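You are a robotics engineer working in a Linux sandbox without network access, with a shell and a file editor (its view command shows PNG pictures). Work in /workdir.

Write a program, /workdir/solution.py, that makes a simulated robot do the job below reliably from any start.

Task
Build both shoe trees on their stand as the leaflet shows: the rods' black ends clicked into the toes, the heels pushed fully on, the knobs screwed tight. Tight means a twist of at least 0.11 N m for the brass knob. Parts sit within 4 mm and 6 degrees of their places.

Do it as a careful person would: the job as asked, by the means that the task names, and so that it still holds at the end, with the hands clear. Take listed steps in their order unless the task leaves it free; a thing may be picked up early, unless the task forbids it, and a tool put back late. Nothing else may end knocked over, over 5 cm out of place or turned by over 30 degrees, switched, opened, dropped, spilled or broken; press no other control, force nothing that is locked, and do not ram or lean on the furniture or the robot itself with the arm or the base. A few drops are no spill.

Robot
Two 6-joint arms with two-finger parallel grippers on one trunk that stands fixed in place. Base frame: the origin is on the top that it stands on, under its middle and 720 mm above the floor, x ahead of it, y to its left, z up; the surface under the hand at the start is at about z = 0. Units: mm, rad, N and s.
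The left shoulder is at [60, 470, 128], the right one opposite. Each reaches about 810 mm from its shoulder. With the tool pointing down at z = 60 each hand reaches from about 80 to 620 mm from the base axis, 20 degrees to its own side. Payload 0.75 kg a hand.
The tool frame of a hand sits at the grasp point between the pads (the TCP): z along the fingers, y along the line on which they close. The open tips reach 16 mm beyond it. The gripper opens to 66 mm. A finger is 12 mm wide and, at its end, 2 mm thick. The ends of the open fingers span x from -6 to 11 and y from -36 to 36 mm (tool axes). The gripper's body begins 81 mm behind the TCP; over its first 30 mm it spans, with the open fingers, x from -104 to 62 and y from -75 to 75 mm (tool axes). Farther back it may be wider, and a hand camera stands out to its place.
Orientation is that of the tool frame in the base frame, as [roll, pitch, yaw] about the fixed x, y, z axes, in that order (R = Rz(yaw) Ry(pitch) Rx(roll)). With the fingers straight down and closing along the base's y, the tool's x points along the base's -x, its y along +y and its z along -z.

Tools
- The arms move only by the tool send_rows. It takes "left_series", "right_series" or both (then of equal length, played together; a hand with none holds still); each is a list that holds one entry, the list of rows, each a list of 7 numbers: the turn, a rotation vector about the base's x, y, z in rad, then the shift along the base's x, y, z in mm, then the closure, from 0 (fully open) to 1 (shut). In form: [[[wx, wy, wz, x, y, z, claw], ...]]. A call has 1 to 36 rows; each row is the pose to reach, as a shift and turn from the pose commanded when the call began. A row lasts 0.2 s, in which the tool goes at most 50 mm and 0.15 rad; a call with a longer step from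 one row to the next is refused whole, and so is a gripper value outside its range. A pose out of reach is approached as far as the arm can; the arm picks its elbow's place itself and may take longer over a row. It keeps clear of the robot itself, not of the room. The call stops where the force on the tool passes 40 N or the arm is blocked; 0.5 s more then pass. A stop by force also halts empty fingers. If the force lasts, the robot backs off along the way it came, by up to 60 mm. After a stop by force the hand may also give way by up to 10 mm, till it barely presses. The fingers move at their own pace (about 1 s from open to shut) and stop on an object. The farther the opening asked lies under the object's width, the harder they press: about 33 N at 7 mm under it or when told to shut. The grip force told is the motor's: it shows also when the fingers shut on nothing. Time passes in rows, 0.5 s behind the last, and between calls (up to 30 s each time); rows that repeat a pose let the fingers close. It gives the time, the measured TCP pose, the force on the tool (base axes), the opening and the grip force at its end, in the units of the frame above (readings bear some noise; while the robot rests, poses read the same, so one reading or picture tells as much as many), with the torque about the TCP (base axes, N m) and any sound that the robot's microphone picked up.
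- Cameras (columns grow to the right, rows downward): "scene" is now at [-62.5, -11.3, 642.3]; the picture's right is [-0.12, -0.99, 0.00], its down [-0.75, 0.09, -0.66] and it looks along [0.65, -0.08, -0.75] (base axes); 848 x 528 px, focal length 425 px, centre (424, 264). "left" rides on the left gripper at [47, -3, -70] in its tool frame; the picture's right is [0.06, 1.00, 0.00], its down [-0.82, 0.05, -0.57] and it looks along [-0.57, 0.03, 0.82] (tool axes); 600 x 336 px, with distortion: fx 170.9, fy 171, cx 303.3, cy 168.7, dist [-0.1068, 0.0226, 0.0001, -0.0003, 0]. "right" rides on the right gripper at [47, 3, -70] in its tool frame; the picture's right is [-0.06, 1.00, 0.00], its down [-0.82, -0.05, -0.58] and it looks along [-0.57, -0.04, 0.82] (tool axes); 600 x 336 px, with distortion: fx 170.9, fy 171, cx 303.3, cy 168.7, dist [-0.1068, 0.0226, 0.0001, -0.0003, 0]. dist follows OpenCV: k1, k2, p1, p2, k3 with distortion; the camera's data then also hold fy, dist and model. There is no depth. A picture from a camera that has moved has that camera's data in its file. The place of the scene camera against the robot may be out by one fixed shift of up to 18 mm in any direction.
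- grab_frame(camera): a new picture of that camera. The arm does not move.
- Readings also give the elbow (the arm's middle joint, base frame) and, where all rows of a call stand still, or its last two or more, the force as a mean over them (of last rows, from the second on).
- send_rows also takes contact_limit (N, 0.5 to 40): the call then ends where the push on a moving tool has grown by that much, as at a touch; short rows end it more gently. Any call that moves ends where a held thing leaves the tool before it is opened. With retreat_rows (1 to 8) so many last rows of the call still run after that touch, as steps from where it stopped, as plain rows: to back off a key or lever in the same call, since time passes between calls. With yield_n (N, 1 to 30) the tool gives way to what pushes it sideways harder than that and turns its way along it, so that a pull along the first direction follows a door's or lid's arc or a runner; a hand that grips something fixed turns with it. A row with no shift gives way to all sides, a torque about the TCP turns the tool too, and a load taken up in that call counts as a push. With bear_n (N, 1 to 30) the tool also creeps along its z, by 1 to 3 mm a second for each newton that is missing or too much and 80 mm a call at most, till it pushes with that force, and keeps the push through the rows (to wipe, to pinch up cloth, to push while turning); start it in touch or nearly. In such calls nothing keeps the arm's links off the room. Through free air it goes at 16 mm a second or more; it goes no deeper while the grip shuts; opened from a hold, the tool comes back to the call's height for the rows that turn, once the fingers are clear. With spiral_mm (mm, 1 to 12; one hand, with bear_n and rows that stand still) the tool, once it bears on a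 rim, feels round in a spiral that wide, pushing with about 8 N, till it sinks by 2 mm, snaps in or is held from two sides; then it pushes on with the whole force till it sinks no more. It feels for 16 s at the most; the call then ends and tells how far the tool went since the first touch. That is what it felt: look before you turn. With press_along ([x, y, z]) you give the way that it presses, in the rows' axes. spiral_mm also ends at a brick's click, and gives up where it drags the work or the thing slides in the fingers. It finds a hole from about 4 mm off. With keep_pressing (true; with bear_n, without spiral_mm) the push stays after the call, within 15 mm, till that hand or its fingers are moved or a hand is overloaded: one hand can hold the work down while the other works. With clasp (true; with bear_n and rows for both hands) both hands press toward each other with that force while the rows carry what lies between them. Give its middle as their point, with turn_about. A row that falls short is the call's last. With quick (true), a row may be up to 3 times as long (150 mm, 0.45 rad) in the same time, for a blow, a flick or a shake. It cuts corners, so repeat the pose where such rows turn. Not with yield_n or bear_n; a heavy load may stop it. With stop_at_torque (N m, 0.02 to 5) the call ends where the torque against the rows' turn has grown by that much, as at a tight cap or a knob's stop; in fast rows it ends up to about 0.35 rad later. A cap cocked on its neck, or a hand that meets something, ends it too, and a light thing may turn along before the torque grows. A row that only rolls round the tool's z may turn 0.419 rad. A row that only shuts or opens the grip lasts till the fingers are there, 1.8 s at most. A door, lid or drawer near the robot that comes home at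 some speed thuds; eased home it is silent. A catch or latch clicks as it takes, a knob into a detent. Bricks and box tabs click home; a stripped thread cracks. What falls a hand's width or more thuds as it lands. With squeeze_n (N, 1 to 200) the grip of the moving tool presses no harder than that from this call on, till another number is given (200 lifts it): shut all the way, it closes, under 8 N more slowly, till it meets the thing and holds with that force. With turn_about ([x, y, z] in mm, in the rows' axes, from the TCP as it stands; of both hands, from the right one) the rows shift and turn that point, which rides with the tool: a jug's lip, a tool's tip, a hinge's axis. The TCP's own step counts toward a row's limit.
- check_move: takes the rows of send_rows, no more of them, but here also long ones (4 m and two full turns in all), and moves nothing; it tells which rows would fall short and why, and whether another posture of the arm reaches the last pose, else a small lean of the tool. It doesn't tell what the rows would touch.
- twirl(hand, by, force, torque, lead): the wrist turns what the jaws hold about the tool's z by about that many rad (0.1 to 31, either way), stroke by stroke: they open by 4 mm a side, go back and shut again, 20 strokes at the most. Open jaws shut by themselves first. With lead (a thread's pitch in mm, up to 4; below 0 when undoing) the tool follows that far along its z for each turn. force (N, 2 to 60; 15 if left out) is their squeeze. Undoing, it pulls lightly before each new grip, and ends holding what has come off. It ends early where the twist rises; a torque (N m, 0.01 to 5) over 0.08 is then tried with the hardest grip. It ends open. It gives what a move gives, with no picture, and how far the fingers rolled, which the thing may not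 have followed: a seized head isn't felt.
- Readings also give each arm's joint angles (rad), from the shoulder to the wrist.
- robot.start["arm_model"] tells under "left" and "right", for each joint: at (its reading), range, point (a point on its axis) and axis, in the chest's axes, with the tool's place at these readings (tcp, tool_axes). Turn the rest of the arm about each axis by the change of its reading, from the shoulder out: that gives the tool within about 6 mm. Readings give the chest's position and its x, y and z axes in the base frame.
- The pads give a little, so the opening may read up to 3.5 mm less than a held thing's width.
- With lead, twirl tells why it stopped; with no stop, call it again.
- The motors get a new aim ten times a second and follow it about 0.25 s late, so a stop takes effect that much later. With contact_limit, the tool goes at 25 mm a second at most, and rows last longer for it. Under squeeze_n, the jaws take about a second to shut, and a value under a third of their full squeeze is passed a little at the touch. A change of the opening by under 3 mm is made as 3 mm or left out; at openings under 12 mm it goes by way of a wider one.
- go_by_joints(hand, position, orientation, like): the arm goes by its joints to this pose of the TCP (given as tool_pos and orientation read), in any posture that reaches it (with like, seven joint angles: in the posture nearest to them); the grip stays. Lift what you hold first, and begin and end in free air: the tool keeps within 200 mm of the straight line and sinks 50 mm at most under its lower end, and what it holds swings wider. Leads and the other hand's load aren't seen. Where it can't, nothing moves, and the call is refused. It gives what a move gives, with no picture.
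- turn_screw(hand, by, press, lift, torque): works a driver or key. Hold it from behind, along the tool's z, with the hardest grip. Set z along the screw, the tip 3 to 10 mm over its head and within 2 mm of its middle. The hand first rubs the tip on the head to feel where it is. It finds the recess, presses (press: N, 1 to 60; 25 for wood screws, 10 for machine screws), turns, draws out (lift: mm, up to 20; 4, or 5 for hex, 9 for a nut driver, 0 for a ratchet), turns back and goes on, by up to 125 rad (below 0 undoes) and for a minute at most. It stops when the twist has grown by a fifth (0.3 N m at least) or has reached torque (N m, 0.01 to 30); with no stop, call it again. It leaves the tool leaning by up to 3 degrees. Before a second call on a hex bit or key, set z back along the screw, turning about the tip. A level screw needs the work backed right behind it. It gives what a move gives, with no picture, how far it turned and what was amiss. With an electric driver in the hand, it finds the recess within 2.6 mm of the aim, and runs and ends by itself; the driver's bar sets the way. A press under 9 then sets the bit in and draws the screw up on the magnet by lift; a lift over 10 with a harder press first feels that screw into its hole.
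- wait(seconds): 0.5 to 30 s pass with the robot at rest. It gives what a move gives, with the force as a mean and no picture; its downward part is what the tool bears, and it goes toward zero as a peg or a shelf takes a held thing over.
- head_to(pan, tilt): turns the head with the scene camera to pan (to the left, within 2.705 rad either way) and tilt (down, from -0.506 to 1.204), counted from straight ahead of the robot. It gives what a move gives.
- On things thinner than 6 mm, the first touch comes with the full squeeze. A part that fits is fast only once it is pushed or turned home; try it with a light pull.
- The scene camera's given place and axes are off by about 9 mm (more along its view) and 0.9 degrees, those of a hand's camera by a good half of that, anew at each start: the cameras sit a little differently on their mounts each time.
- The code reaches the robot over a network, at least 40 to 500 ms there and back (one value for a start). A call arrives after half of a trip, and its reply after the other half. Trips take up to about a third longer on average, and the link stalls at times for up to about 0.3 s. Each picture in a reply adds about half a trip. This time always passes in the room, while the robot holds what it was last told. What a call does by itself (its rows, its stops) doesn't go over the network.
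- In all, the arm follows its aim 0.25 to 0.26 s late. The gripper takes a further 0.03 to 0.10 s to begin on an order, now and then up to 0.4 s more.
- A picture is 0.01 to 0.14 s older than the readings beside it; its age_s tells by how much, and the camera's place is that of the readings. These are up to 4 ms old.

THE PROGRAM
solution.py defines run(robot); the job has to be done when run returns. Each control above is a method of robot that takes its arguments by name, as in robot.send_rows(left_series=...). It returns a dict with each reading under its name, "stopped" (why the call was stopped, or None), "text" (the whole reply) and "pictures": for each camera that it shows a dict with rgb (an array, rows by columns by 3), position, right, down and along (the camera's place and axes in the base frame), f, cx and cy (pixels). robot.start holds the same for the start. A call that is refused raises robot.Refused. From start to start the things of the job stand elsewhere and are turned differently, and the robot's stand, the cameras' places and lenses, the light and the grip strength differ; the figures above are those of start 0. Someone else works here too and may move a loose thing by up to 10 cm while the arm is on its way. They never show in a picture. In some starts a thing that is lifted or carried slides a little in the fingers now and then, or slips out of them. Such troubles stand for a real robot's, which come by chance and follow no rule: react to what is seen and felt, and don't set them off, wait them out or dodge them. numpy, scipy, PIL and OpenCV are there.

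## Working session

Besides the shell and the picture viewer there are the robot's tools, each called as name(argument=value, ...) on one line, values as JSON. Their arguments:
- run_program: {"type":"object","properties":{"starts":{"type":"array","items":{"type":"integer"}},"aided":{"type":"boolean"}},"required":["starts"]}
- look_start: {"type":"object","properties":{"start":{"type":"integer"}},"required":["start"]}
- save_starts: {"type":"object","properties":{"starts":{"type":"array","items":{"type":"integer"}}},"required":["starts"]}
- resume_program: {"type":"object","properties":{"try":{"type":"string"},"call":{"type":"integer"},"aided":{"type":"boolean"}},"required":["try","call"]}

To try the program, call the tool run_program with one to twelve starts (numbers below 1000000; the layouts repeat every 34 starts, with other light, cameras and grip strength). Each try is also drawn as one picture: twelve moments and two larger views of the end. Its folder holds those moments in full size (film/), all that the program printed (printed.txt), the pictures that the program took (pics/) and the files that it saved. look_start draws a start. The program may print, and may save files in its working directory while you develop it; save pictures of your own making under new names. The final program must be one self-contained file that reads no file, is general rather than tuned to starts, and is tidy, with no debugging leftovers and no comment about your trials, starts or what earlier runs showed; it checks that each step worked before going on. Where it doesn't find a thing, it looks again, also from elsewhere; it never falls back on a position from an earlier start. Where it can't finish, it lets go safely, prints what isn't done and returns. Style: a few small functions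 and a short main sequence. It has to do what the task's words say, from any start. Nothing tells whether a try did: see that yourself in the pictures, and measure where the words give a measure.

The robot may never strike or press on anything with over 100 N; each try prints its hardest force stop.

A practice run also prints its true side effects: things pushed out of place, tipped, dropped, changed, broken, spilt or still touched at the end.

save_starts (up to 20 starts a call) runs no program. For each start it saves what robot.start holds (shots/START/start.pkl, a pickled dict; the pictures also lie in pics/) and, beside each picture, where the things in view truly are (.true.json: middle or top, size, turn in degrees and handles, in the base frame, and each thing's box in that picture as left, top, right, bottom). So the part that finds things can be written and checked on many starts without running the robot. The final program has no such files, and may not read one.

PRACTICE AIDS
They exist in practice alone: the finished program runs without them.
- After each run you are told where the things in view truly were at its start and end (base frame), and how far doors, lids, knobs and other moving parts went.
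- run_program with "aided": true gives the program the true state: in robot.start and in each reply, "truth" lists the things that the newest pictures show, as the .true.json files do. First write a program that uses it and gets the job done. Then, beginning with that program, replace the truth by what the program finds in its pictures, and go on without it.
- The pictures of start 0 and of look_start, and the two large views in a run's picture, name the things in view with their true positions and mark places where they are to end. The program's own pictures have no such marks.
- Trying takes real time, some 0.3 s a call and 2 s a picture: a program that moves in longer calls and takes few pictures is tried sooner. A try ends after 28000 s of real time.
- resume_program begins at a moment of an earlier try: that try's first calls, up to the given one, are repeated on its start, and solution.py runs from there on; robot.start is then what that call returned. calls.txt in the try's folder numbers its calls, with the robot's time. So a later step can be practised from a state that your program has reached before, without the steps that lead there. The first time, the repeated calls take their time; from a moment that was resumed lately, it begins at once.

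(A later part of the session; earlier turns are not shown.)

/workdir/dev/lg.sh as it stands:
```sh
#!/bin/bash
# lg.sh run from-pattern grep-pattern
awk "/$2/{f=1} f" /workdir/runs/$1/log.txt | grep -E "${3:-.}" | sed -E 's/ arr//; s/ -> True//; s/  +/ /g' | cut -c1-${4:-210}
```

```bash
cd /workdir; dev/lg.sh 024_start66 "CHECKPOINT 4" "KNOB|PULL|stud|STROKE|TREE|TRUED|TRUTH|SEAT|MISHAP|!|STOP|CHECK" 210 | head -60
```

```text
828 2044s CHECKPOINT 4 call 828
849 2105s TRUTH knob true [-114. 368. 20.] mine-true [-0.2 0.2 0. ] yaw -97.00 tilt 0 stand [342.0, -25.0, 29.0] -90.00 <-114.2 368.2 9.0 | h0.8 z(0.0 -0.0 +)>
884 2191s TRUTH knob true [-179. 41. 11.] mine-true [-0.8 -0.2 0. ] yaw -99.00 tilt 0 stand [342.0, -25.0, 29.0] -90.00 <-179.8 40.8 0.0 | h-2.9 z(-0.0 0.0 +)>
902 2241s stud Fit(1.00 n18 <-45.9 -80.2 32.7 | h1.2 z(-0.1 -0.0 +)> [ 0.6 0.7 -0. -0. -0. 0. ])
902 2241s TRUTH heel true [-46. -82. 58.] mine-true [0.1 1.8 0.7] yaw -89.00 tilt 0 stand [342.0, -25.0, 29.0] -90.00 <-45.9 -80.2 32.7 | h1.2 z(-0.1 -0.0 +)>
905 2247s KNOB [0 0] <1.2 0.2 51.3 | h-144.3 z(-0.4 -0.0 +)> [4.70 8.30 13.30] 21.80
906 2247s TRUTH knob true [-43. -78. 95.] mine-true [-1.8 -2. -0. ] yaw 121.00 tilt 3 stand [342.0, -25.0, 29.0] -90.00 <-44.7 -80.0 84.0 | h-143.0 z(-0.5 -0.0 +)>
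908 2258s KNOB rolled <4.6 -2.3 51.2 | h-103.8 z(-0.8 0.0 +)> [2.50 -0.30 9.60] [-0.10 0.03 0.10] 21.80
912 2262s PULL [-0.5 -2.6 5.5] Fit(0.85 n39 <-47.1 -81.4 32.7 | h0.3 z(0.0 -0.2 +)> [-0.2 0.1 0.1 0.1 0.1 -0.3]) Fit(0.55 n24 <-46.9 -82.5 37.6 | h0.3 z(-0.8 -1.0 +)> [ 0.2 1.4 -0.5 0.9 -0.7 -0.2])
912 2262s TRUTH heel true [-46. -82. 58.] mine-true [-0.9 0.4 0.6] yaw -89.00 tilt 0 stand [342.0, -24.0, 29.0] -90.00 <-46.8 -81.6 32.6 | h0.5 z(-0.1 -0.0 +)>
918 2286s stud Fit(1.00 n13 <-45.8 -80.0 32.6 | h1.0 z(-0.2 0.2 +)> [ 1. 0.8 -0. -0. 0. 0. ])
918 2286s TRUTH heel true [-46. -82. 58.] mine-true [0.1 2.1 0.6] yaw -89.00 tilt 0 stand [342.0, -24.0, 29.0] -90.00 <-45.8 -80.0 32.6 | h1.0 z(-0.2 0.2 +)>
921 2292s KNOB [0 0] <1.5 0.1 50.7 | h-143.9 z(-0.1 -0.5 +)> [4.50 7.90 13.60] 21.50
922 2292s TRUTH knob true [-43. -79. 95.] mine-true [-1.5 -0.8 -0.7] yaw 119.00 tilt 2 stand [342.0, -24.0, 29.0] -90.00 <-44.4 -79.7 83.3 | h-142.9 z(-0.3 -0.3 +)>
924 2302s KNOB rolled <4.5 -2.3 50.9 | h-103.9 z(-0.5 -0.5 +)> [2.70 0.00 9.70] [-0.04 0.13 0.04] 21.50
928 2307s PULL [ 0.1 -3. 5.8] Fit(0.78 n36 <-47.3 -81.4 32.9 | h-0.1 z(0.0 0.2 +)> [ 0. 0. 0.2 -0.1 0.2 0. ]) Fit(0.45 n20 <-46.3 -83.6 37.7 | h-1.5 z(-2.0 -0.3 +)> [ 0.2 0.7 -0.8 0.4 -1.8 -1.3])
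928 2307s TRUTH heel true [-46. -82. 58.] mine-true [-1.3 0.6 0.6] yaw -89.00 tilt 0 stand [342.0, -24.0, 29.0] -90.00 <-47.2 -81.4 32.6 | h-0.1 z(-0.2 0.1 +)>
934 2330s stud Fit(0.00 n0 <-46.8 -80.5 32.5 | h0.9 z(-0.4 0.3 +)> [0. 0. 0. 0. 0. 0.])
934 2330s TRUTH heel true [-46. -82. 58.] mine-true [-1. 1.7 0.5] yaw -89.00 tilt 0 stand [342.0, -24.0, 29.0] -90.00 <-46.8 -80.5 32.5 | h0.9 z(-0.4 0.3 +)>
937 2337s KNOB [2 0] <4.0 0.5 50.0 | h-143.9 z(0.0 0.1 +)> [6.00 7.40 14.60] 21.50
938 2337s TRUTH knob true [-41. -79. 94.] mine-true [-2.2 -0.6 -0.5] yaw 117.00 tilt 9 stand [342.0, -24.0, 29.0] -90.00 <-43.2 -79.6 82.5 | h-143.1 z(-0.4 0.4 +)>
940 2347s KNOB rolled <3.9 -1.1 50.2 | h-103.4 z(-0.3 -0.4 +)> [0.20 -2.70 10.60] [-0.36 0.11 0.08] 21.50
944 2351s PULL [-0.6 -3.1 2.9] Fit(0.70 n33 <-47.4 -80.6 32.3 | h0.4 z(-0.1 0.2 +)> [ 0.1 0.3 -0.1 0.1 0.2 -0.1]) Fit(0.43 n19 <-47.4 -81.9 34.9 | h0.2 z(-0.6 -0.9 +)> [ 0.5 1.7 -0.4 1.2 -0.2 -0.3])
944 2351s TRUTH heel true [-47. -82. 58.] mine-true [-0.6 1.2 0.5] yaw -89.00 tilt 0 stand [342.0, -24.0, 29.0] -90.00 <-47.4 -81.0 32.5 | h0.5 z(-0.3 0.3 +)>
950 2375s stud Fit(0.79 n15 <-46.3 -79.5 32.4 | h0.5 z(-0.5 0.3 +)> [ 0.9 0.4 -0. -0. 0. -0. ])
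950 2375s TRUTH heel true [-47. -82. 58.] mine-true [0.5 2.7 0.4] yaw -89.00 tilt 0 stand [342.0, -24.0, 29.0] -90.00 <-46.3 -79.5 32.4 | h0.5 z(-0.5 0.3 +)>
953 2381s KNOB [-2 0] <-1.2 -0.5 50.3 | h-143.2 z(0.2 -0.5 +)> [2.00 3.10 7.40] 21.50
954 2381s TRUTH knob true [-46. -79. 95.] mine-true [-2. -0.7 -1.2] yaw 116.00 tilt 2 stand [342.0, -24.0, 29.0] -90.00 <-47.9 -79.7 82.8 | h-142.7 z(-0.3 -0.2 +)>
956 2392s KNOB rolled <-1.2 -2.9 47.9 | h-102.9 z(0.3 -0.1 +)> [0.00 0.20 7.60] [-0.43 0.32 0.07] 21.50
960 2396s PULL [-1. -2.7 4.6] Fit(0.45 n21 <-46.6 -81.1 32.6 | h1.5 z(-0.6 -0.1 +)> [-0.2 -0.6 0.2 0.4 -0.1 0.4]) Fit(0.89 n40 <-47.8 -83.4 37.5 | h1.2 z(-0.4 -0.1 +)> [-0.3 -0.2 0.6 0.4 0. 0. ])
960 2396s TRUTH heel true [-47. -84. 62.] mine-true [ 0.3 3.5 -3.6] yaw -89.00 tilt 1 stand [342.0, -24.0, 29.0] -90.00 <-46.5 -80.6 32.4 | h1.2 z(-0.4 0.2 +)>
965 2406s CHECKPOINT 3 call 965
973 2424s TREE <-48.7 14.8 26.7 | h1.3 z(-0.0 -0.0 +)> <-46.2 -82.9 32.7 | h1.3 z(-0.0 0.0 +)> 3.79 1.28
973 2424s TRUTH heel true [-46. -82. 58.] mine-true [-0.2 -0.9 0.7] yaw -89.00 tilt 0 stand [342.0, -24.0, 29.0] -90.00 <-46.2 -82.9 32.7 | h1.3 z(-0.0 0.0 +)>
985 2446s TRUED <-48.2 -81.8 32.9 | h0.3 z(-0.6 0.2 +)> [-11.00 -21.00 3.10]
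994 2462s TREE <-49.2 15.2 26.6 | h1.0 z(0.0 -0.0 +)> <-47.6 -82.0 32.6 | h1.0 z(-0.0 -0.0 +)> 2.36 0.73
994 2462s TRUTH heel true [-48. -81. 58.] mine-true [ 0.4 -1. 0.6] yaw -89.00 tilt 0 stand [343.0, -24.0, 29.0] -90.00 <-47.6 -82.0 32.6 | h1.0 z(-0.0 -0.0 +)>
1006 2484s TRUED <-48.7 -80.8 32.9 | h0.2 z(-0.2 0.5 +)> [-10.70 -20.70 2.70]
1015 2499s TREE <-49.5 15.1 26.7 | h0.7 z(0.0 -0.0 +)> <-48.0 -82.0 32.5 | h0.1 z(-0.0 0.0 +)> 2.01 0.60
1015 2499s TRUTH heel true [-48. -81. 58.] mine-true [ 0. -1. 0.5] yaw -90.00 tilt 0 stand [343.0, -23.0, 29.0] -90.00 <-48.0 -82.0 32.5 | h0.1 z(-0.0 0.0 +)>
1026 2538s STROKE 319.79 [-0. -1.3 -1.1] [2.90 3.10 0.60] [-0.05, 0.12, 0.02] 20.00
1034 2570s STROKE 639.70 [-0.6 -1.2 -0.7] [-1.70 -3.20 0.10] [0.1, 0.08, 0.02] 20.00
1047 2613s STROKE 959.45 [-1.1 -0.9 0. ] [-0.60 -0.60 -0.60] [-0.18, 0.1, 0.0] 20.30
1057 2652s STROKE 1279.06 [-1. 1.3 3.1] [-2.80 -1.90 -1.30] [0.06, -0.11, 0.08] 19.40
1068 2693s STROKE 1599.43 [0. 1.2 0.8] [-0.60 0.50 0.70] [0.12, -0.14, 0.12] 20.30
1076 2730s STROKE 1919.10 [0.4 0.3 2. ] [-0.90 -1.20 -0.60] [0.01, -0.01, 0.21] 18.80
1084 2750s # send_rows {'stop_at_torque': 0.16} STOP stopped in row 3 (right hand): the torque grew by the amount asked; the commanded pose is now the measured one []
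1084 2750s STROKE 1926.75 [ 0.3 -0.8 -0.4] [-2.20 -4.10 -0.20] [0.35, -0.13, -0.12] 21.20
1096 2769s # send_rows {'stop_at_torque': 0.16} STOP stopped in row 3 (right hand): the torque grew by the amount asked; the commanded pose is now the measured one []
1096 2769s STROKE 4.40 [-0. -1. 0.] [-2.30 -5.30 0.50] [0.27, -0.09, -0.13] 21.50
1104 2785s TREE <-45.9 14.7 26.6 | h1.8 z(0.0 -0.0 +)> <-55.1 -87.6 32.3 | h-12.9 z(-0.0 0.0 +)> 5.08 5.51
1104 2785s TRUTH heel true [-54. -87. 58.] mine-true [-1.1 -0.6 0.3] yaw -104.00 tilt 0 stand [344.0, -19.0, 29.0] -90.00 <-55.1 -87.6 32.3 | h-12.9 z(-0.0 0.0 +)>
1117 2810s TRUED <-47.9 -81.6 31.7 | h-0.7 z(-0.0 0.1 +)> [-9.10 -18.00 1.10]
1126 2826s TREE <-44.5 15.3 26.7 | h-0.5 z(-0.0 0.0 +)> <-47.8 -82.8 32.8 | h-0.1 z(-0.0 -0.0 +)> 2.23 1.63
1126 2826s TRUTH heel true [-48. -82. 59.] mine-true [ 0.2 -0.8 -0.2] yaw -91.00 tilt 3 stand [344.0, -19.0, 29.0] -90.00 <-47.8 -82.8 32.8 | h-0.1 z(-0.0 -0.0 +)>
1138 2848s TRUED <-49.7 -81.0 32.5 | h-0.4 z(0.2 0.3 +)> [-8.90 -16.40 1.90]
1147 2863s TREE <-46.2 15.9 26.7 | h-0.7 z(-0.0 0.0 +)> <-49.2 -82.2 32.8 | h-0.5 z(-0.0 -0.0 +)> 0.79 1.65
1147 2863s TRUTH heel true [-49. -82. 59.] mine-true [-0.2 -0.2 -0.2] yaw -91.00 tilt 3 stand [344.0, -19.0, 29.0] -90.00 <-49.2 -82.2 32.8 | h-0.5 z(-0.0 -0.0 +)>
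1152 2870s SEAT Fit(0.86 n43 <-49.5 -82.6 75.6 | h-0.1 z(-0.1 -0.0 +)> [-0.4 -0.3 -3.2 -0. -0. 0. ]) -1.23
1152 2870s TRUTH knob true [-50. -82. 89.] mine-true [ 0.5 -0.6 -2.4] yaw 59.00 tilt 3 stand [344.0, -19.0, 29.0] -90.00 <-49.5 -82.6 75.6 | h-0.1 z(-0.1 -0.0 +)>
```

```bash
cd /workdir; ls; wc -l src/*.py; cat build.sh
```

```text
__pycache__
build.sh
dev
pics
runs
shots
solution.py
src
start0
v
   87 src/a_geom.py
  222 src/b_models.py
  151 src/c_view.py
  101 src/d_chain.py
  249 src/e_arm.py
  177 src/f_find.py
  283 src/g_bench.py
  422 src/h_steps.py
 1692 total
#!/bin/bash
# build.sh [final | extra.py]
cd /workdir
if [ "$1" = final ]; then cat src/*.py | grep -v '# dev$' > solution.py; else cat src/*.py dev/hooks.py $1 > solution.py; fi
python -m py_compile solution.py && wc -l solution.py
```

```bash
cd /workdir; cat src/h_steps.py
```

```text
# ---------------------------------------------------------------- the steps

HEEL_PLACE = TOE_BACK - TOE_TO_HEEL
KNOB_GRIP_HEIGHT = STAND_TOP + HEEL_HEIGHT + 20
STROKE = 320  # degrees
TIGHT = 0.16  # N m


def seat_toe(bench, x):
    """Slides a toe into its recess, nose first."""
    place = shift(x, TOE_BACK, RECESS_FLOOR)
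    bench.locate(bench.left)
    arm, T = bench.find([bench.left], Toe, (x, 110, 0))
    hold = bench.take(arm, Toe, T, bench.choose(arm, Toe, T, Toe.grips, [place])[0])
    nose_down = place @ about((0, 110, 0), turn(x=-7))
    hold.carry(shift(0, -9, 36) @ nose_down, 64)
    hold.follow()
    for z in 18, 10:
        arm.move(hold.tool(shift(0, -9, z) @ nose_down), 8)
    hold.follow()
    arm.glide([hold.tool(T) for T in (shift(0, -9, 2) @ nose_down, shift(0, 2, 2) @ nose_down, shift(0, 2, 0.5) @ place)])
    arm.push(np.array([0, 0, -3]))
    note('toe at', hold.where)  # dev
    hold.feel()
    if hold.where[2, 3] > RECESS_FLOOR + 3.5:
        raise Failed('the toe did not sink into its recess')
    hold.release()
    bench.view(arm, spot_of(Toe, place), 170, -90)
    fit = fit_part(bench.masked(arm.look()), SeatedToe, place, spread((2, 2)))
    note('TOE', fit)  # dev
    truth('toe', fit.pose)  # dev
    if fit.share < 0.55 or norm(step_between(place, fit.pose)[:3]) > 4 or lean(fit.pose) > 5:
        raise Failed('the toe does not lie in its recess')
    bench.placed[Toe, x] = place


def see_bore(bench, x, side):
    """Looks at a seated toe. Gives the pose of a bore, rolled toward the hand, and whether a rod is in it."""
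    arm = bench.right
    arm.open()
    arm.travel(arm.viewing((x, TOE_BACK, 47), 130, hand(90, 15), 0.05), 100)
    picture = arm.look()
    for (part, *_), T in bench.placed.items():
        if part is Rod:
            picture.cover(part, T, 1)
    cov = spread(((2, 2, 0.2), (0.2, 0.2, 1)))
    fits = [fit_part(picture, SeatedToe, shift(x, TOE_BACK + y, RECESS_FLOOR), cov) for y in (-3, 1)]
    toe = max(fits, key=lambda fit: fit.count)
    if toe.share < 0.5:
        raise Failed('the toe is not seen in its recess')
    place = toe.pose @ shift(side, 0, TOE_BORE_HEIGHT) @ turn(y=-25)
    cov = spread(((0.7, 0.1, 0.5), (2, 0.1, 2)))
    fits = [fit_pose(picture, Rod.steel_edges, about(place[:3, 3], turn(x=droop)) @ place, cov) for droop in (0, 4)]
    note('ROD', *fits)  # dev
    return place, max(fit.share for fit in fits) > 0.45


def peck(hold, place, aside):
    """Aims a rod's tip at the bore by sight and feels whether it goes in."""
    arm = hold.arm
    for y in -58, -48:
        arm.move(hold.tool(shift(y=y) @ place), 8)
    picture = arm.look()
    hold.follow_tip(picture, (0, -3, 3, -6, 6))
    mouth = fit_pose(picture, lambda eye: bore(np.zeros(3), 3.6, -1, eye), place, spread(((2, 0.1, 2), 0.01)))
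    note('mouth', mouth)  # dev
    truth('rod', hold.where, picture)  # dev
    place = shift(*aside) @ (mouth.pose if mouth.share > 0.7 else place)
    for y in -36, -26:
        arm.move(hold.tool(shift(y=y) @ place), 8)
    note('tip at', apply(inv(place) @ hold.where, (0, 20, 0)))  # dev
    for y, least in (-15, -17.5), (-9, -12.5), (0, -4.5):
        arm.glide([hold.tool(shift(y=y) @ place)], 4)
        note('TIP', np.array(aside), apply(inv(place) @ hold.where, (0, 20, 0)), _ST['last']['right_force'])  # dev
        if (inv(place) @ hold.where)[1, 3] < least:
            arm.glide([hold.tool(shift(y=-36) @ place)], 8)
            return False
    return True


def insert_rod(bench, place):
    """Puts a rod's black end into a bore, trying round the aim that worked last."""
    arm, T = bench.find([bench.right], Rod, (place[0, 3], -200, 0))
    hold = bench.take(arm, Rod, T, bench.choose(arm, Rod, T, Rod.grips, [T])[0])
    arm.snapped = False
    around = 1.5 * np.array([(0, 0, 0), (1, 0, 0), (-1, 0, 0), (0, 0, 1), (0, 0, -1),
                             (0, 0, 0), (1, 0, 1), (-1, 0, -1), (1, 0, -1), (-1, 0, 1)])
    for asides in np.split(bench.knack + around, 2):
        hold.carry(shift(0, -62, 18) @ place, 55)
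        hold.follow_tip(arm.look(), range(-15, 16, 3))
        for aside in asides:
            if peck(hold, place, aside):
                bench.knack = 0.7 * aside + 0.3 * bench.knack
                arm.push(place[:3, 1] * 7)
                return hold.release()
    raise Failed('the rod did not go into the toe')


def click_home(arm, place):
    """Pushes ever harder with the shut fingers on the drooping end of a rod that is in its bore, till it clicks."""
    touch = shift(2.5, 0, -10.5) @ place @ shift(y=-96) @ hand(90, 19) @ shift(3, 0, -16)
    arm.set_gap(0)
    arm.travel(shift(0, -24, 20) @ touch, 100)
    for y in -20, -9:
        arm.move(shift(y=y) @ touch, 8)
    arm.glide([shift(y=2) @ touch], 4)
    for force in 8, 12, 15, 18, 21, 24, 26:
        if not arm.snapped:
            note('before', force, step_between(touch, arm.pose)[:3], _ST['last']['right_force'])  # dev
            arm.push(place[:3, 1] * force)
    arm.relax()
    arm.glide([shift(y=-12) @ touch])
    if not arm.snapped:
        raise Failed('the rod did not click into the toe')


def fit_rod(bench, x, side):
    bench.press(x)
    place, filled = see_bore(bench, x, side)
    if not filled:
        insert_rod(bench, place)
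        place, filled = see_bore(bench, x, side)
    if not filled:
        raise Failed('the rod did not stay in the toe')
    if not bench.right.snapped:
        click_home(bench.right, place)
    bench.placed[Rod, x, side] = place


def see_heel(bench, T):
    """Looks at a tree from behind for its heel, which is near a pose. Gives the picture and the heel's pose."""
    arm = bench.right
    arm.open()
    arm.travel(arm.viewing(apply(T, (0, 50, 15)), 180, hand(90, 0), 0.2))
    picture = arm.look()
    cov = spread(((3, 3, 0.2), (0.2, 0.2, 4)))
    fit = max((fit_part(picture, Heel, shift(y=y) @ T, cov) for y in (0, 5, -5)), key=lambda fit: fit.count)
    if fit.share < 0.45:
        raise Failed('the heel is not seen on the stand')
    return picture, fit.pose


def fit_rodded_toe(picture, x, heel):
    """Gives the pose of a toe with its rods, from a picture that also shows a heel."""
    free = picture.free.copy()
    picture.cover(Heel, heel)
    fit = fit_part(picture, RoddedToe, shift(x, TOE_BACK - 1, RECESS_FLOOR), spread(((1.5, 1.5, 0.2), (0.2, 0.2, 1))))
    picture.free = free
    return fit.pose


def slide_on(hold, place):
    """Slides a heel along the stand onto the rods until it goes no farther. Tells whether it did."""
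    for dx in 0, -1, 1, -2, 2, -0.5, 0.5, -3, 3, -1.5, 1.5:
        hold.arm.glide([hold.tool(place @ shift(dx, y)) for y in (-37, -30, -24, -17)], 4)
        note('HEEL', dx, inv(place) @ hold.where, _ST['last']['right_force'])  # dev
        if (inv(place) @ hold.where)[1, 3] > -20.5:
            hold.arm.glide([hold.tool(place @ shift(y=y)) for y in (-8, 2)], 4)
            for force in 6, 10, 14, 18:
                before = hold.where
                hold.arm.push(place[:3, 1] * force)
                note('HEEL push', force, inv(place) @ hold.where, _ST['last']['right_force'])  # dev
                if force > 6 and (inv(place) @ hold.where)[1, 3] > -4 and hold.where[1, 3] - before[1, 3] < 0.7:
                    return True
    hold.arm.glide([hold.tool(place @ shift(y=-39))], 4)
    return False


def take_heel(bench, T):
    """Takes a heel that stands on the stand by its sides, low down."""
    bench.loose = []
    hold = bench.take(bench.right, Heel, T, shift(0, 10, 12) @ hand(90, 25) @ shift(-3, 0, -16))
    hold.origin = None
    return hold


def mount_heel(bench, x):
    behind = shift(x, -118, STAND_TOP)
    bench.press(x)
    arm, T = bench.find([bench.right], Heel, spot_of(Heel, behind))
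    if outside(T[:3, 3], [(x - 8, -128, 28), (x + 8, -75, 37)]) > 0 or norm(step_between(T, behind)[3:]) > 0.2:
        bench.take(arm, Heel, T, bench.choose(arm, Heel, T, Heel.grips, [behind])[0]).put_down(behind, 72)
        T = behind
    picture, T = see_heel(bench, T)
    place = fit_rodded_toe(picture, x, T) @ shift(0, -TOE_TO_HEEL, STAND_TOP - RECESS_FLOOR + 0.3)
    hold = take_heel(bench, T)
    if not slide_on(hold, place):
        raise Failed('the heel did not go onto the rods')
    hold.release()
    picture, T = see_heel(bench, place)
    truth('heel', T, picture)  # dev
    if (inv(place) @ T)[1, 3] < -4:
        raise Failed('the heel is not fully on')
    bench.placed[Heel, x] = T


def plan_knob(bench, arm, T):
    """The grip and the place for a knob's next move: upright to where both arms reach, or else one turn nearer to upright."""
    if lean(T) < 20:
        spots, tilts = apply(inv(bench.stand), [(165, y, 0) for y in (0, 55, -55)]), [0]
    else:
        side = np.sign(arm.chain.shoulder[1])
        spots = np.array([(x, side * y, 0) for x, y in ((-20, 330), (20, 290), (-70, 290))])
        tilts = (0, 90) if lean(T) < 135 else (90, 180)
    others = [spot_of(Knob, other) for other in bench.sighted + [other for _, other in bench.loose]]
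    others = [other for other in others if norm(other - spot_of(Knob, T)) > 20]
    spots = [spot for spot in spots if all(norm((other - spot)[:2]) > 50 for other in others)]
    for tilt in tilts:
        rests = [turn(z=yaw) @ turn(x=tilt) @ turn(z=spin)
                 for yaw in range(0, 360, 30) for spin in (range(0, 360, 60) if tilt == 90 else [0])]
        with suppress(Failed):
            return bench.choose(arm, Knob, T, Knob.grips, [resting(Knob, rest, spot) for spot in spots for rest in rests])
    raise Failed('there is no room to take the knob')


def fetch_knob(bench):
    """Hands a knob over by way of the table, standing it up first if need be. Gives the right hand's hold."""
    expected = []
    for _ in range(6):
        arm, T = bench.find(list(bench.arms), Knob, (-180, 0, 0), *expected)
        truth('knob', T)  # dev
        if arm is bench.right and lean(T) < 10 and any(bench.room(arm, T @ G, Knob.opening) > 3 for G in Knob.screwing_grips):
            return bench.take(arm, Knob, T, bench.choose(arm, Knob, T, Knob.screwing_grips, [T])[0])
        grip, place = plan_knob(bench, arm, T)
        bench.take(arm, Knob, T, grip).put_down(place, 95 if lean(T) < 20 else 50)
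        expected = [place]
    raise Failed('the knob could not be stood up')


def wound_back(arm, point):
    """The hand upright at a point, with its wrist turned back as far as it goes."""
    return shift(*point) @ hand(arm.bearing(point) + 160)


def see_under(hold, heel, cov):
    """Fits a heel over which the hand holds a knob."""
    picture = hold.arm.look()
    picture.cover(Knob, hold.where)
    return picture, fit_part(picture, Heel, heel, cov)


def see_stud(hold, heel):
    """Gives a heel's pose as its stud shows it."""
    picture, fit = see_under(hold, heel, spread(((2, 2, 0.2), (0.2, 0.2, 2))))
    if fit.share < 0.45:
        raise Failed('the heel is not seen on the stand')
    stud = fit_pose(picture, lambda eye: outline(Heel.stud, eye, YELLOW, 0.7), fit.pose, spread(((1, 1, 0.1), 0.01)))
    note('stud', stud)  # dev
    truth('heel', stud.pose)  # dev
    return stud.pose if stud.share > 0.6 else fit.pose


def has_caught(hold, heel):
    """Lifts a knob and draws it back a little. Tells whether the heel comes along."""
    arm = hold.arm
    heel, low = see_under(hold, heel, spread(((2, 2, 0.2), (0.2, 0.2, 3))))[1].pose, arm.pose
    arm.glide([shift(0, y, 4.5) @ low for y in (0, -5)], 3)
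    picture, stayed = see_under(hold, heel, spread((0.4, 0.5)))
    came = fit_part(picture, Heel, shift(*step_between(low, arm.pose)[:3]) @ heel, spread((0.4, 1)))
    note('PULL', step_between(low, arm.pose)[:3], stayed, came)  # dev
    truth('heel', heel)  # dev
    return came.count > stayed.count


def start_knob(bench, x):
    """Sets a knob on its stud and gives it the first turn."""
    bench.clear()
    bench.locate(bench.right)
    hold = fetch_knob(bench)
    arm, heel = hold.arm, bench.placed[Heel, x]
    for aside in (0, 0), (0, 0), (2, 0), (-2, 0), (0, 2), (0, -2):
        def above(height):
            return wound_back(arm, apply(heel, (*aside, STUD_TOP + height))) @ shift(*-hold.pose[:3, 3])

        arm.travel(above(28), 130)
        arm.fix_aim()
        arm.move(above(24), 8)
        hold.feel()
        heel = see_stud(hold, heel)
        for height in 14, 6:
            arm.move(above(height), 8)
        arm.glide([above(-4)], 4)
        note('KNOB', aside, inv(heel) @ hold.where, _ST['last']['right_force'], arm.gap)  # dev
        truth('knob', hold.where, arm.look())  # dev
        arm.roll(STROKE)
        note('KNOB rolled', inv(heel) @ hold.where, _ST['last']['right_force'], _ST['last']['right_torque'], arm.gap)  # dev
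        hold.feel()
        low = arm.pose
        if has_caught(hold, heel):
            arm.glide([shift(0, 1, 1) @ low, low], 3)
            bench.placed[Knob, x] = heel @ shift(z=HEEL_HEIGHT + 3)
            return hold.release()
    raise Failed('the knob did not catch its thread')


def see_tree(bench, x):
    """Looks at a tree with its heel on. Gives the picture, the toe's pose and the heel's."""
    bench.locate(bench.right)
    picture, heel = see_heel(bench, bench.placed[Heel, x])
    bench.placed[Heel, x] = heel
    return picture, fit_rodded_toe(picture, x, heel), heel


def true_up(bench, x, within=2):
    """Brings a tree in line with its recess and its heel fully on, unless they are within so many mm of that."""
    place = shift(x, HEEL_PLACE, STAND_TOP)
    for within in within, 2, 2.5, 3.3:
        _, toe, heel = see_tree(bench, x)
        aside, short = abs(heel[0, 3] - x), -TOE_TO_HEEL - (inv(toe) @ heel)[1, 3]
        note('TREE', toe, heel, aside, short)  # dev
        truth('heel', heel)  # dev
        if max(aside, short, abs(heading(heel)) / 2) < within:
            return
        hold = take_heel(bench, heel)
        hold.arm.glide([hold.tool(shift(y=y) @ place) for y in (heel[1, 3] - HEEL_PLACE, 3)], 3)
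        note('TRUED', hold.where, _ST['last']['right_force'])  # dev
        bench.placed[Heel, x] = place
        hold.release()
    raise Failed('the tree does not stay in line with its heel fully on')


def grip_knob(arm, goal):
    arm.move(goal, 8)
    arm.settle(goal, 0.8)
    arm.relax()
    arm.set_gap(0)
    if abs(arm.gap + 1.5 - Knob.width) > 4:
        arm.set_gap(Knob.opening)
        raise Failed('the knob is not on its stud')


def screw_down(arm, goal):
    """Turns a knob stroke by stroke till the torque stops it. Gives the degrees that it went."""
    arm.set_gap(Knob.opening)
    arm.travel(shift(z=34) @ goal, 130)
    arm.fix_aim()
    for z in 24, 8:
        arm.move(shift(z=z) @ goal, 8)
    for strokes in range(12):
        grip_knob(arm, goal)
        start = arm.joints[5]
        stopped = arm.roll(STROKE, 5, stop_at_torque=TIGHT)['stopped']
        turned = strokes * STROKE + np.degrees(arm.joints[5] - start)
        note('STROKE', turned, step_between(goal, arm.pose)[:3], _ST['last']['right_force'], str(_ST['last']['right_torque']), arm.gap)  # dev
        arm.set_gap(40)
        if stopped:
            arm.move(shift(z=35) @ arm.pose)
            return turned
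        arm.roll(-STROKE)
    raise Failed('the knob does not come tight')


def tighten_knob(bench, x):
    """Screws a knob down till a fresh grip moves it no farther at the tightening torque."""
    true_up(bench, x, 3)
    goal = wound_back(bench.right, np.array([x, HEEL_PLACE, KNOB_GRIP_HEIGHT]))
    if not any(screw_down(bench.right, goal) < 30 for _ in range(5)):
        raise Failed('the knob does not stay tight')
    true_up(bench, x, 0)
    picture, _, heel = see_tree(bench, x)
    fit = fit_part(picture, Knob, heel @ shift(z=HEEL_HEIGHT + 2), spread(((0.3, 0.3, 2), 0.2)))
    note('SEAT', fit, (inv(heel) @ fit.pose)[2, 3] - HEEL_HEIGHT)  # dev
    truth('knob', fit.pose)  # dev
    if fit.share < 0.4 or (inv(heel) @ fit.pose)[2, 3] > HEEL_HEIGHT + 3:
        raise Failed('the knob is not down on its heel')


# ---------------------------------------------------------------- the job

def calibrate_arms(bench):
    for arm, side in (bench.left, 1), (bench.right, -1):
        bench.clear()
        if not (calibrate(arm, side) or calibrate(arm, side)):
            raise Failed(f'the {arm.name} arm could not be calibrated')
    bench.clear()


def steps():
    """What is to be done, in the leaflet's order, each with its function and that one's arguments."""
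    trees = dict(zip(TREES, ('far', 'near')))
    yield 'getting to know the stand', calibrate_arms
    for x, tree in trees.items():
        yield f'seating the {tree} toe', seat_toe, x
    for x, tree in trees.items():
        for side, which in zip(BORES, ('first', 'second')):
            yield f'clicking the {which} rod into the {tree} toe', fit_rod, x, side
    for x, tree in trees.items():
        yield f'pushing the {tree} heel on', mount_heel, x
    for x, tree in trees.items():
        yield f'starting the {tree} knob', start_knob, x
        yield f'tightening the {tree} knob', tighten_knob, x
    for x, tree in trees.items():
        yield f'checking the {tree} tree', true_up, x


def persist(bench, step, *args):
    """Does a step; after a mishap it clears the hands and begins the step again."""
    for tries_left in range(6, -1, -1):
        try:
            return step(bench, *args)
        except (Failed, bench.robot.Refused) as reason:
            note('MISHAP', str(reason))  # dev
            if not tries_left:
                raise
            bench.clear()


def run(robot):
    todo, bench = list(steps()), None
    try:
        bench = Bench(robot)
        while todo:
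            persist(bench, *todo[0][1:])
            todo.pop(0)
            checkpoint(bench, str(len(todo)))  # dev
        print('Both shoe trees are built.')
    except (Failed, robot.Refused) as reason:
        print(f'Gave up: {reason}. Not done:', ', '.join(name for name, *_ in todo))
    if bench is not None:
        bench.clear()
```

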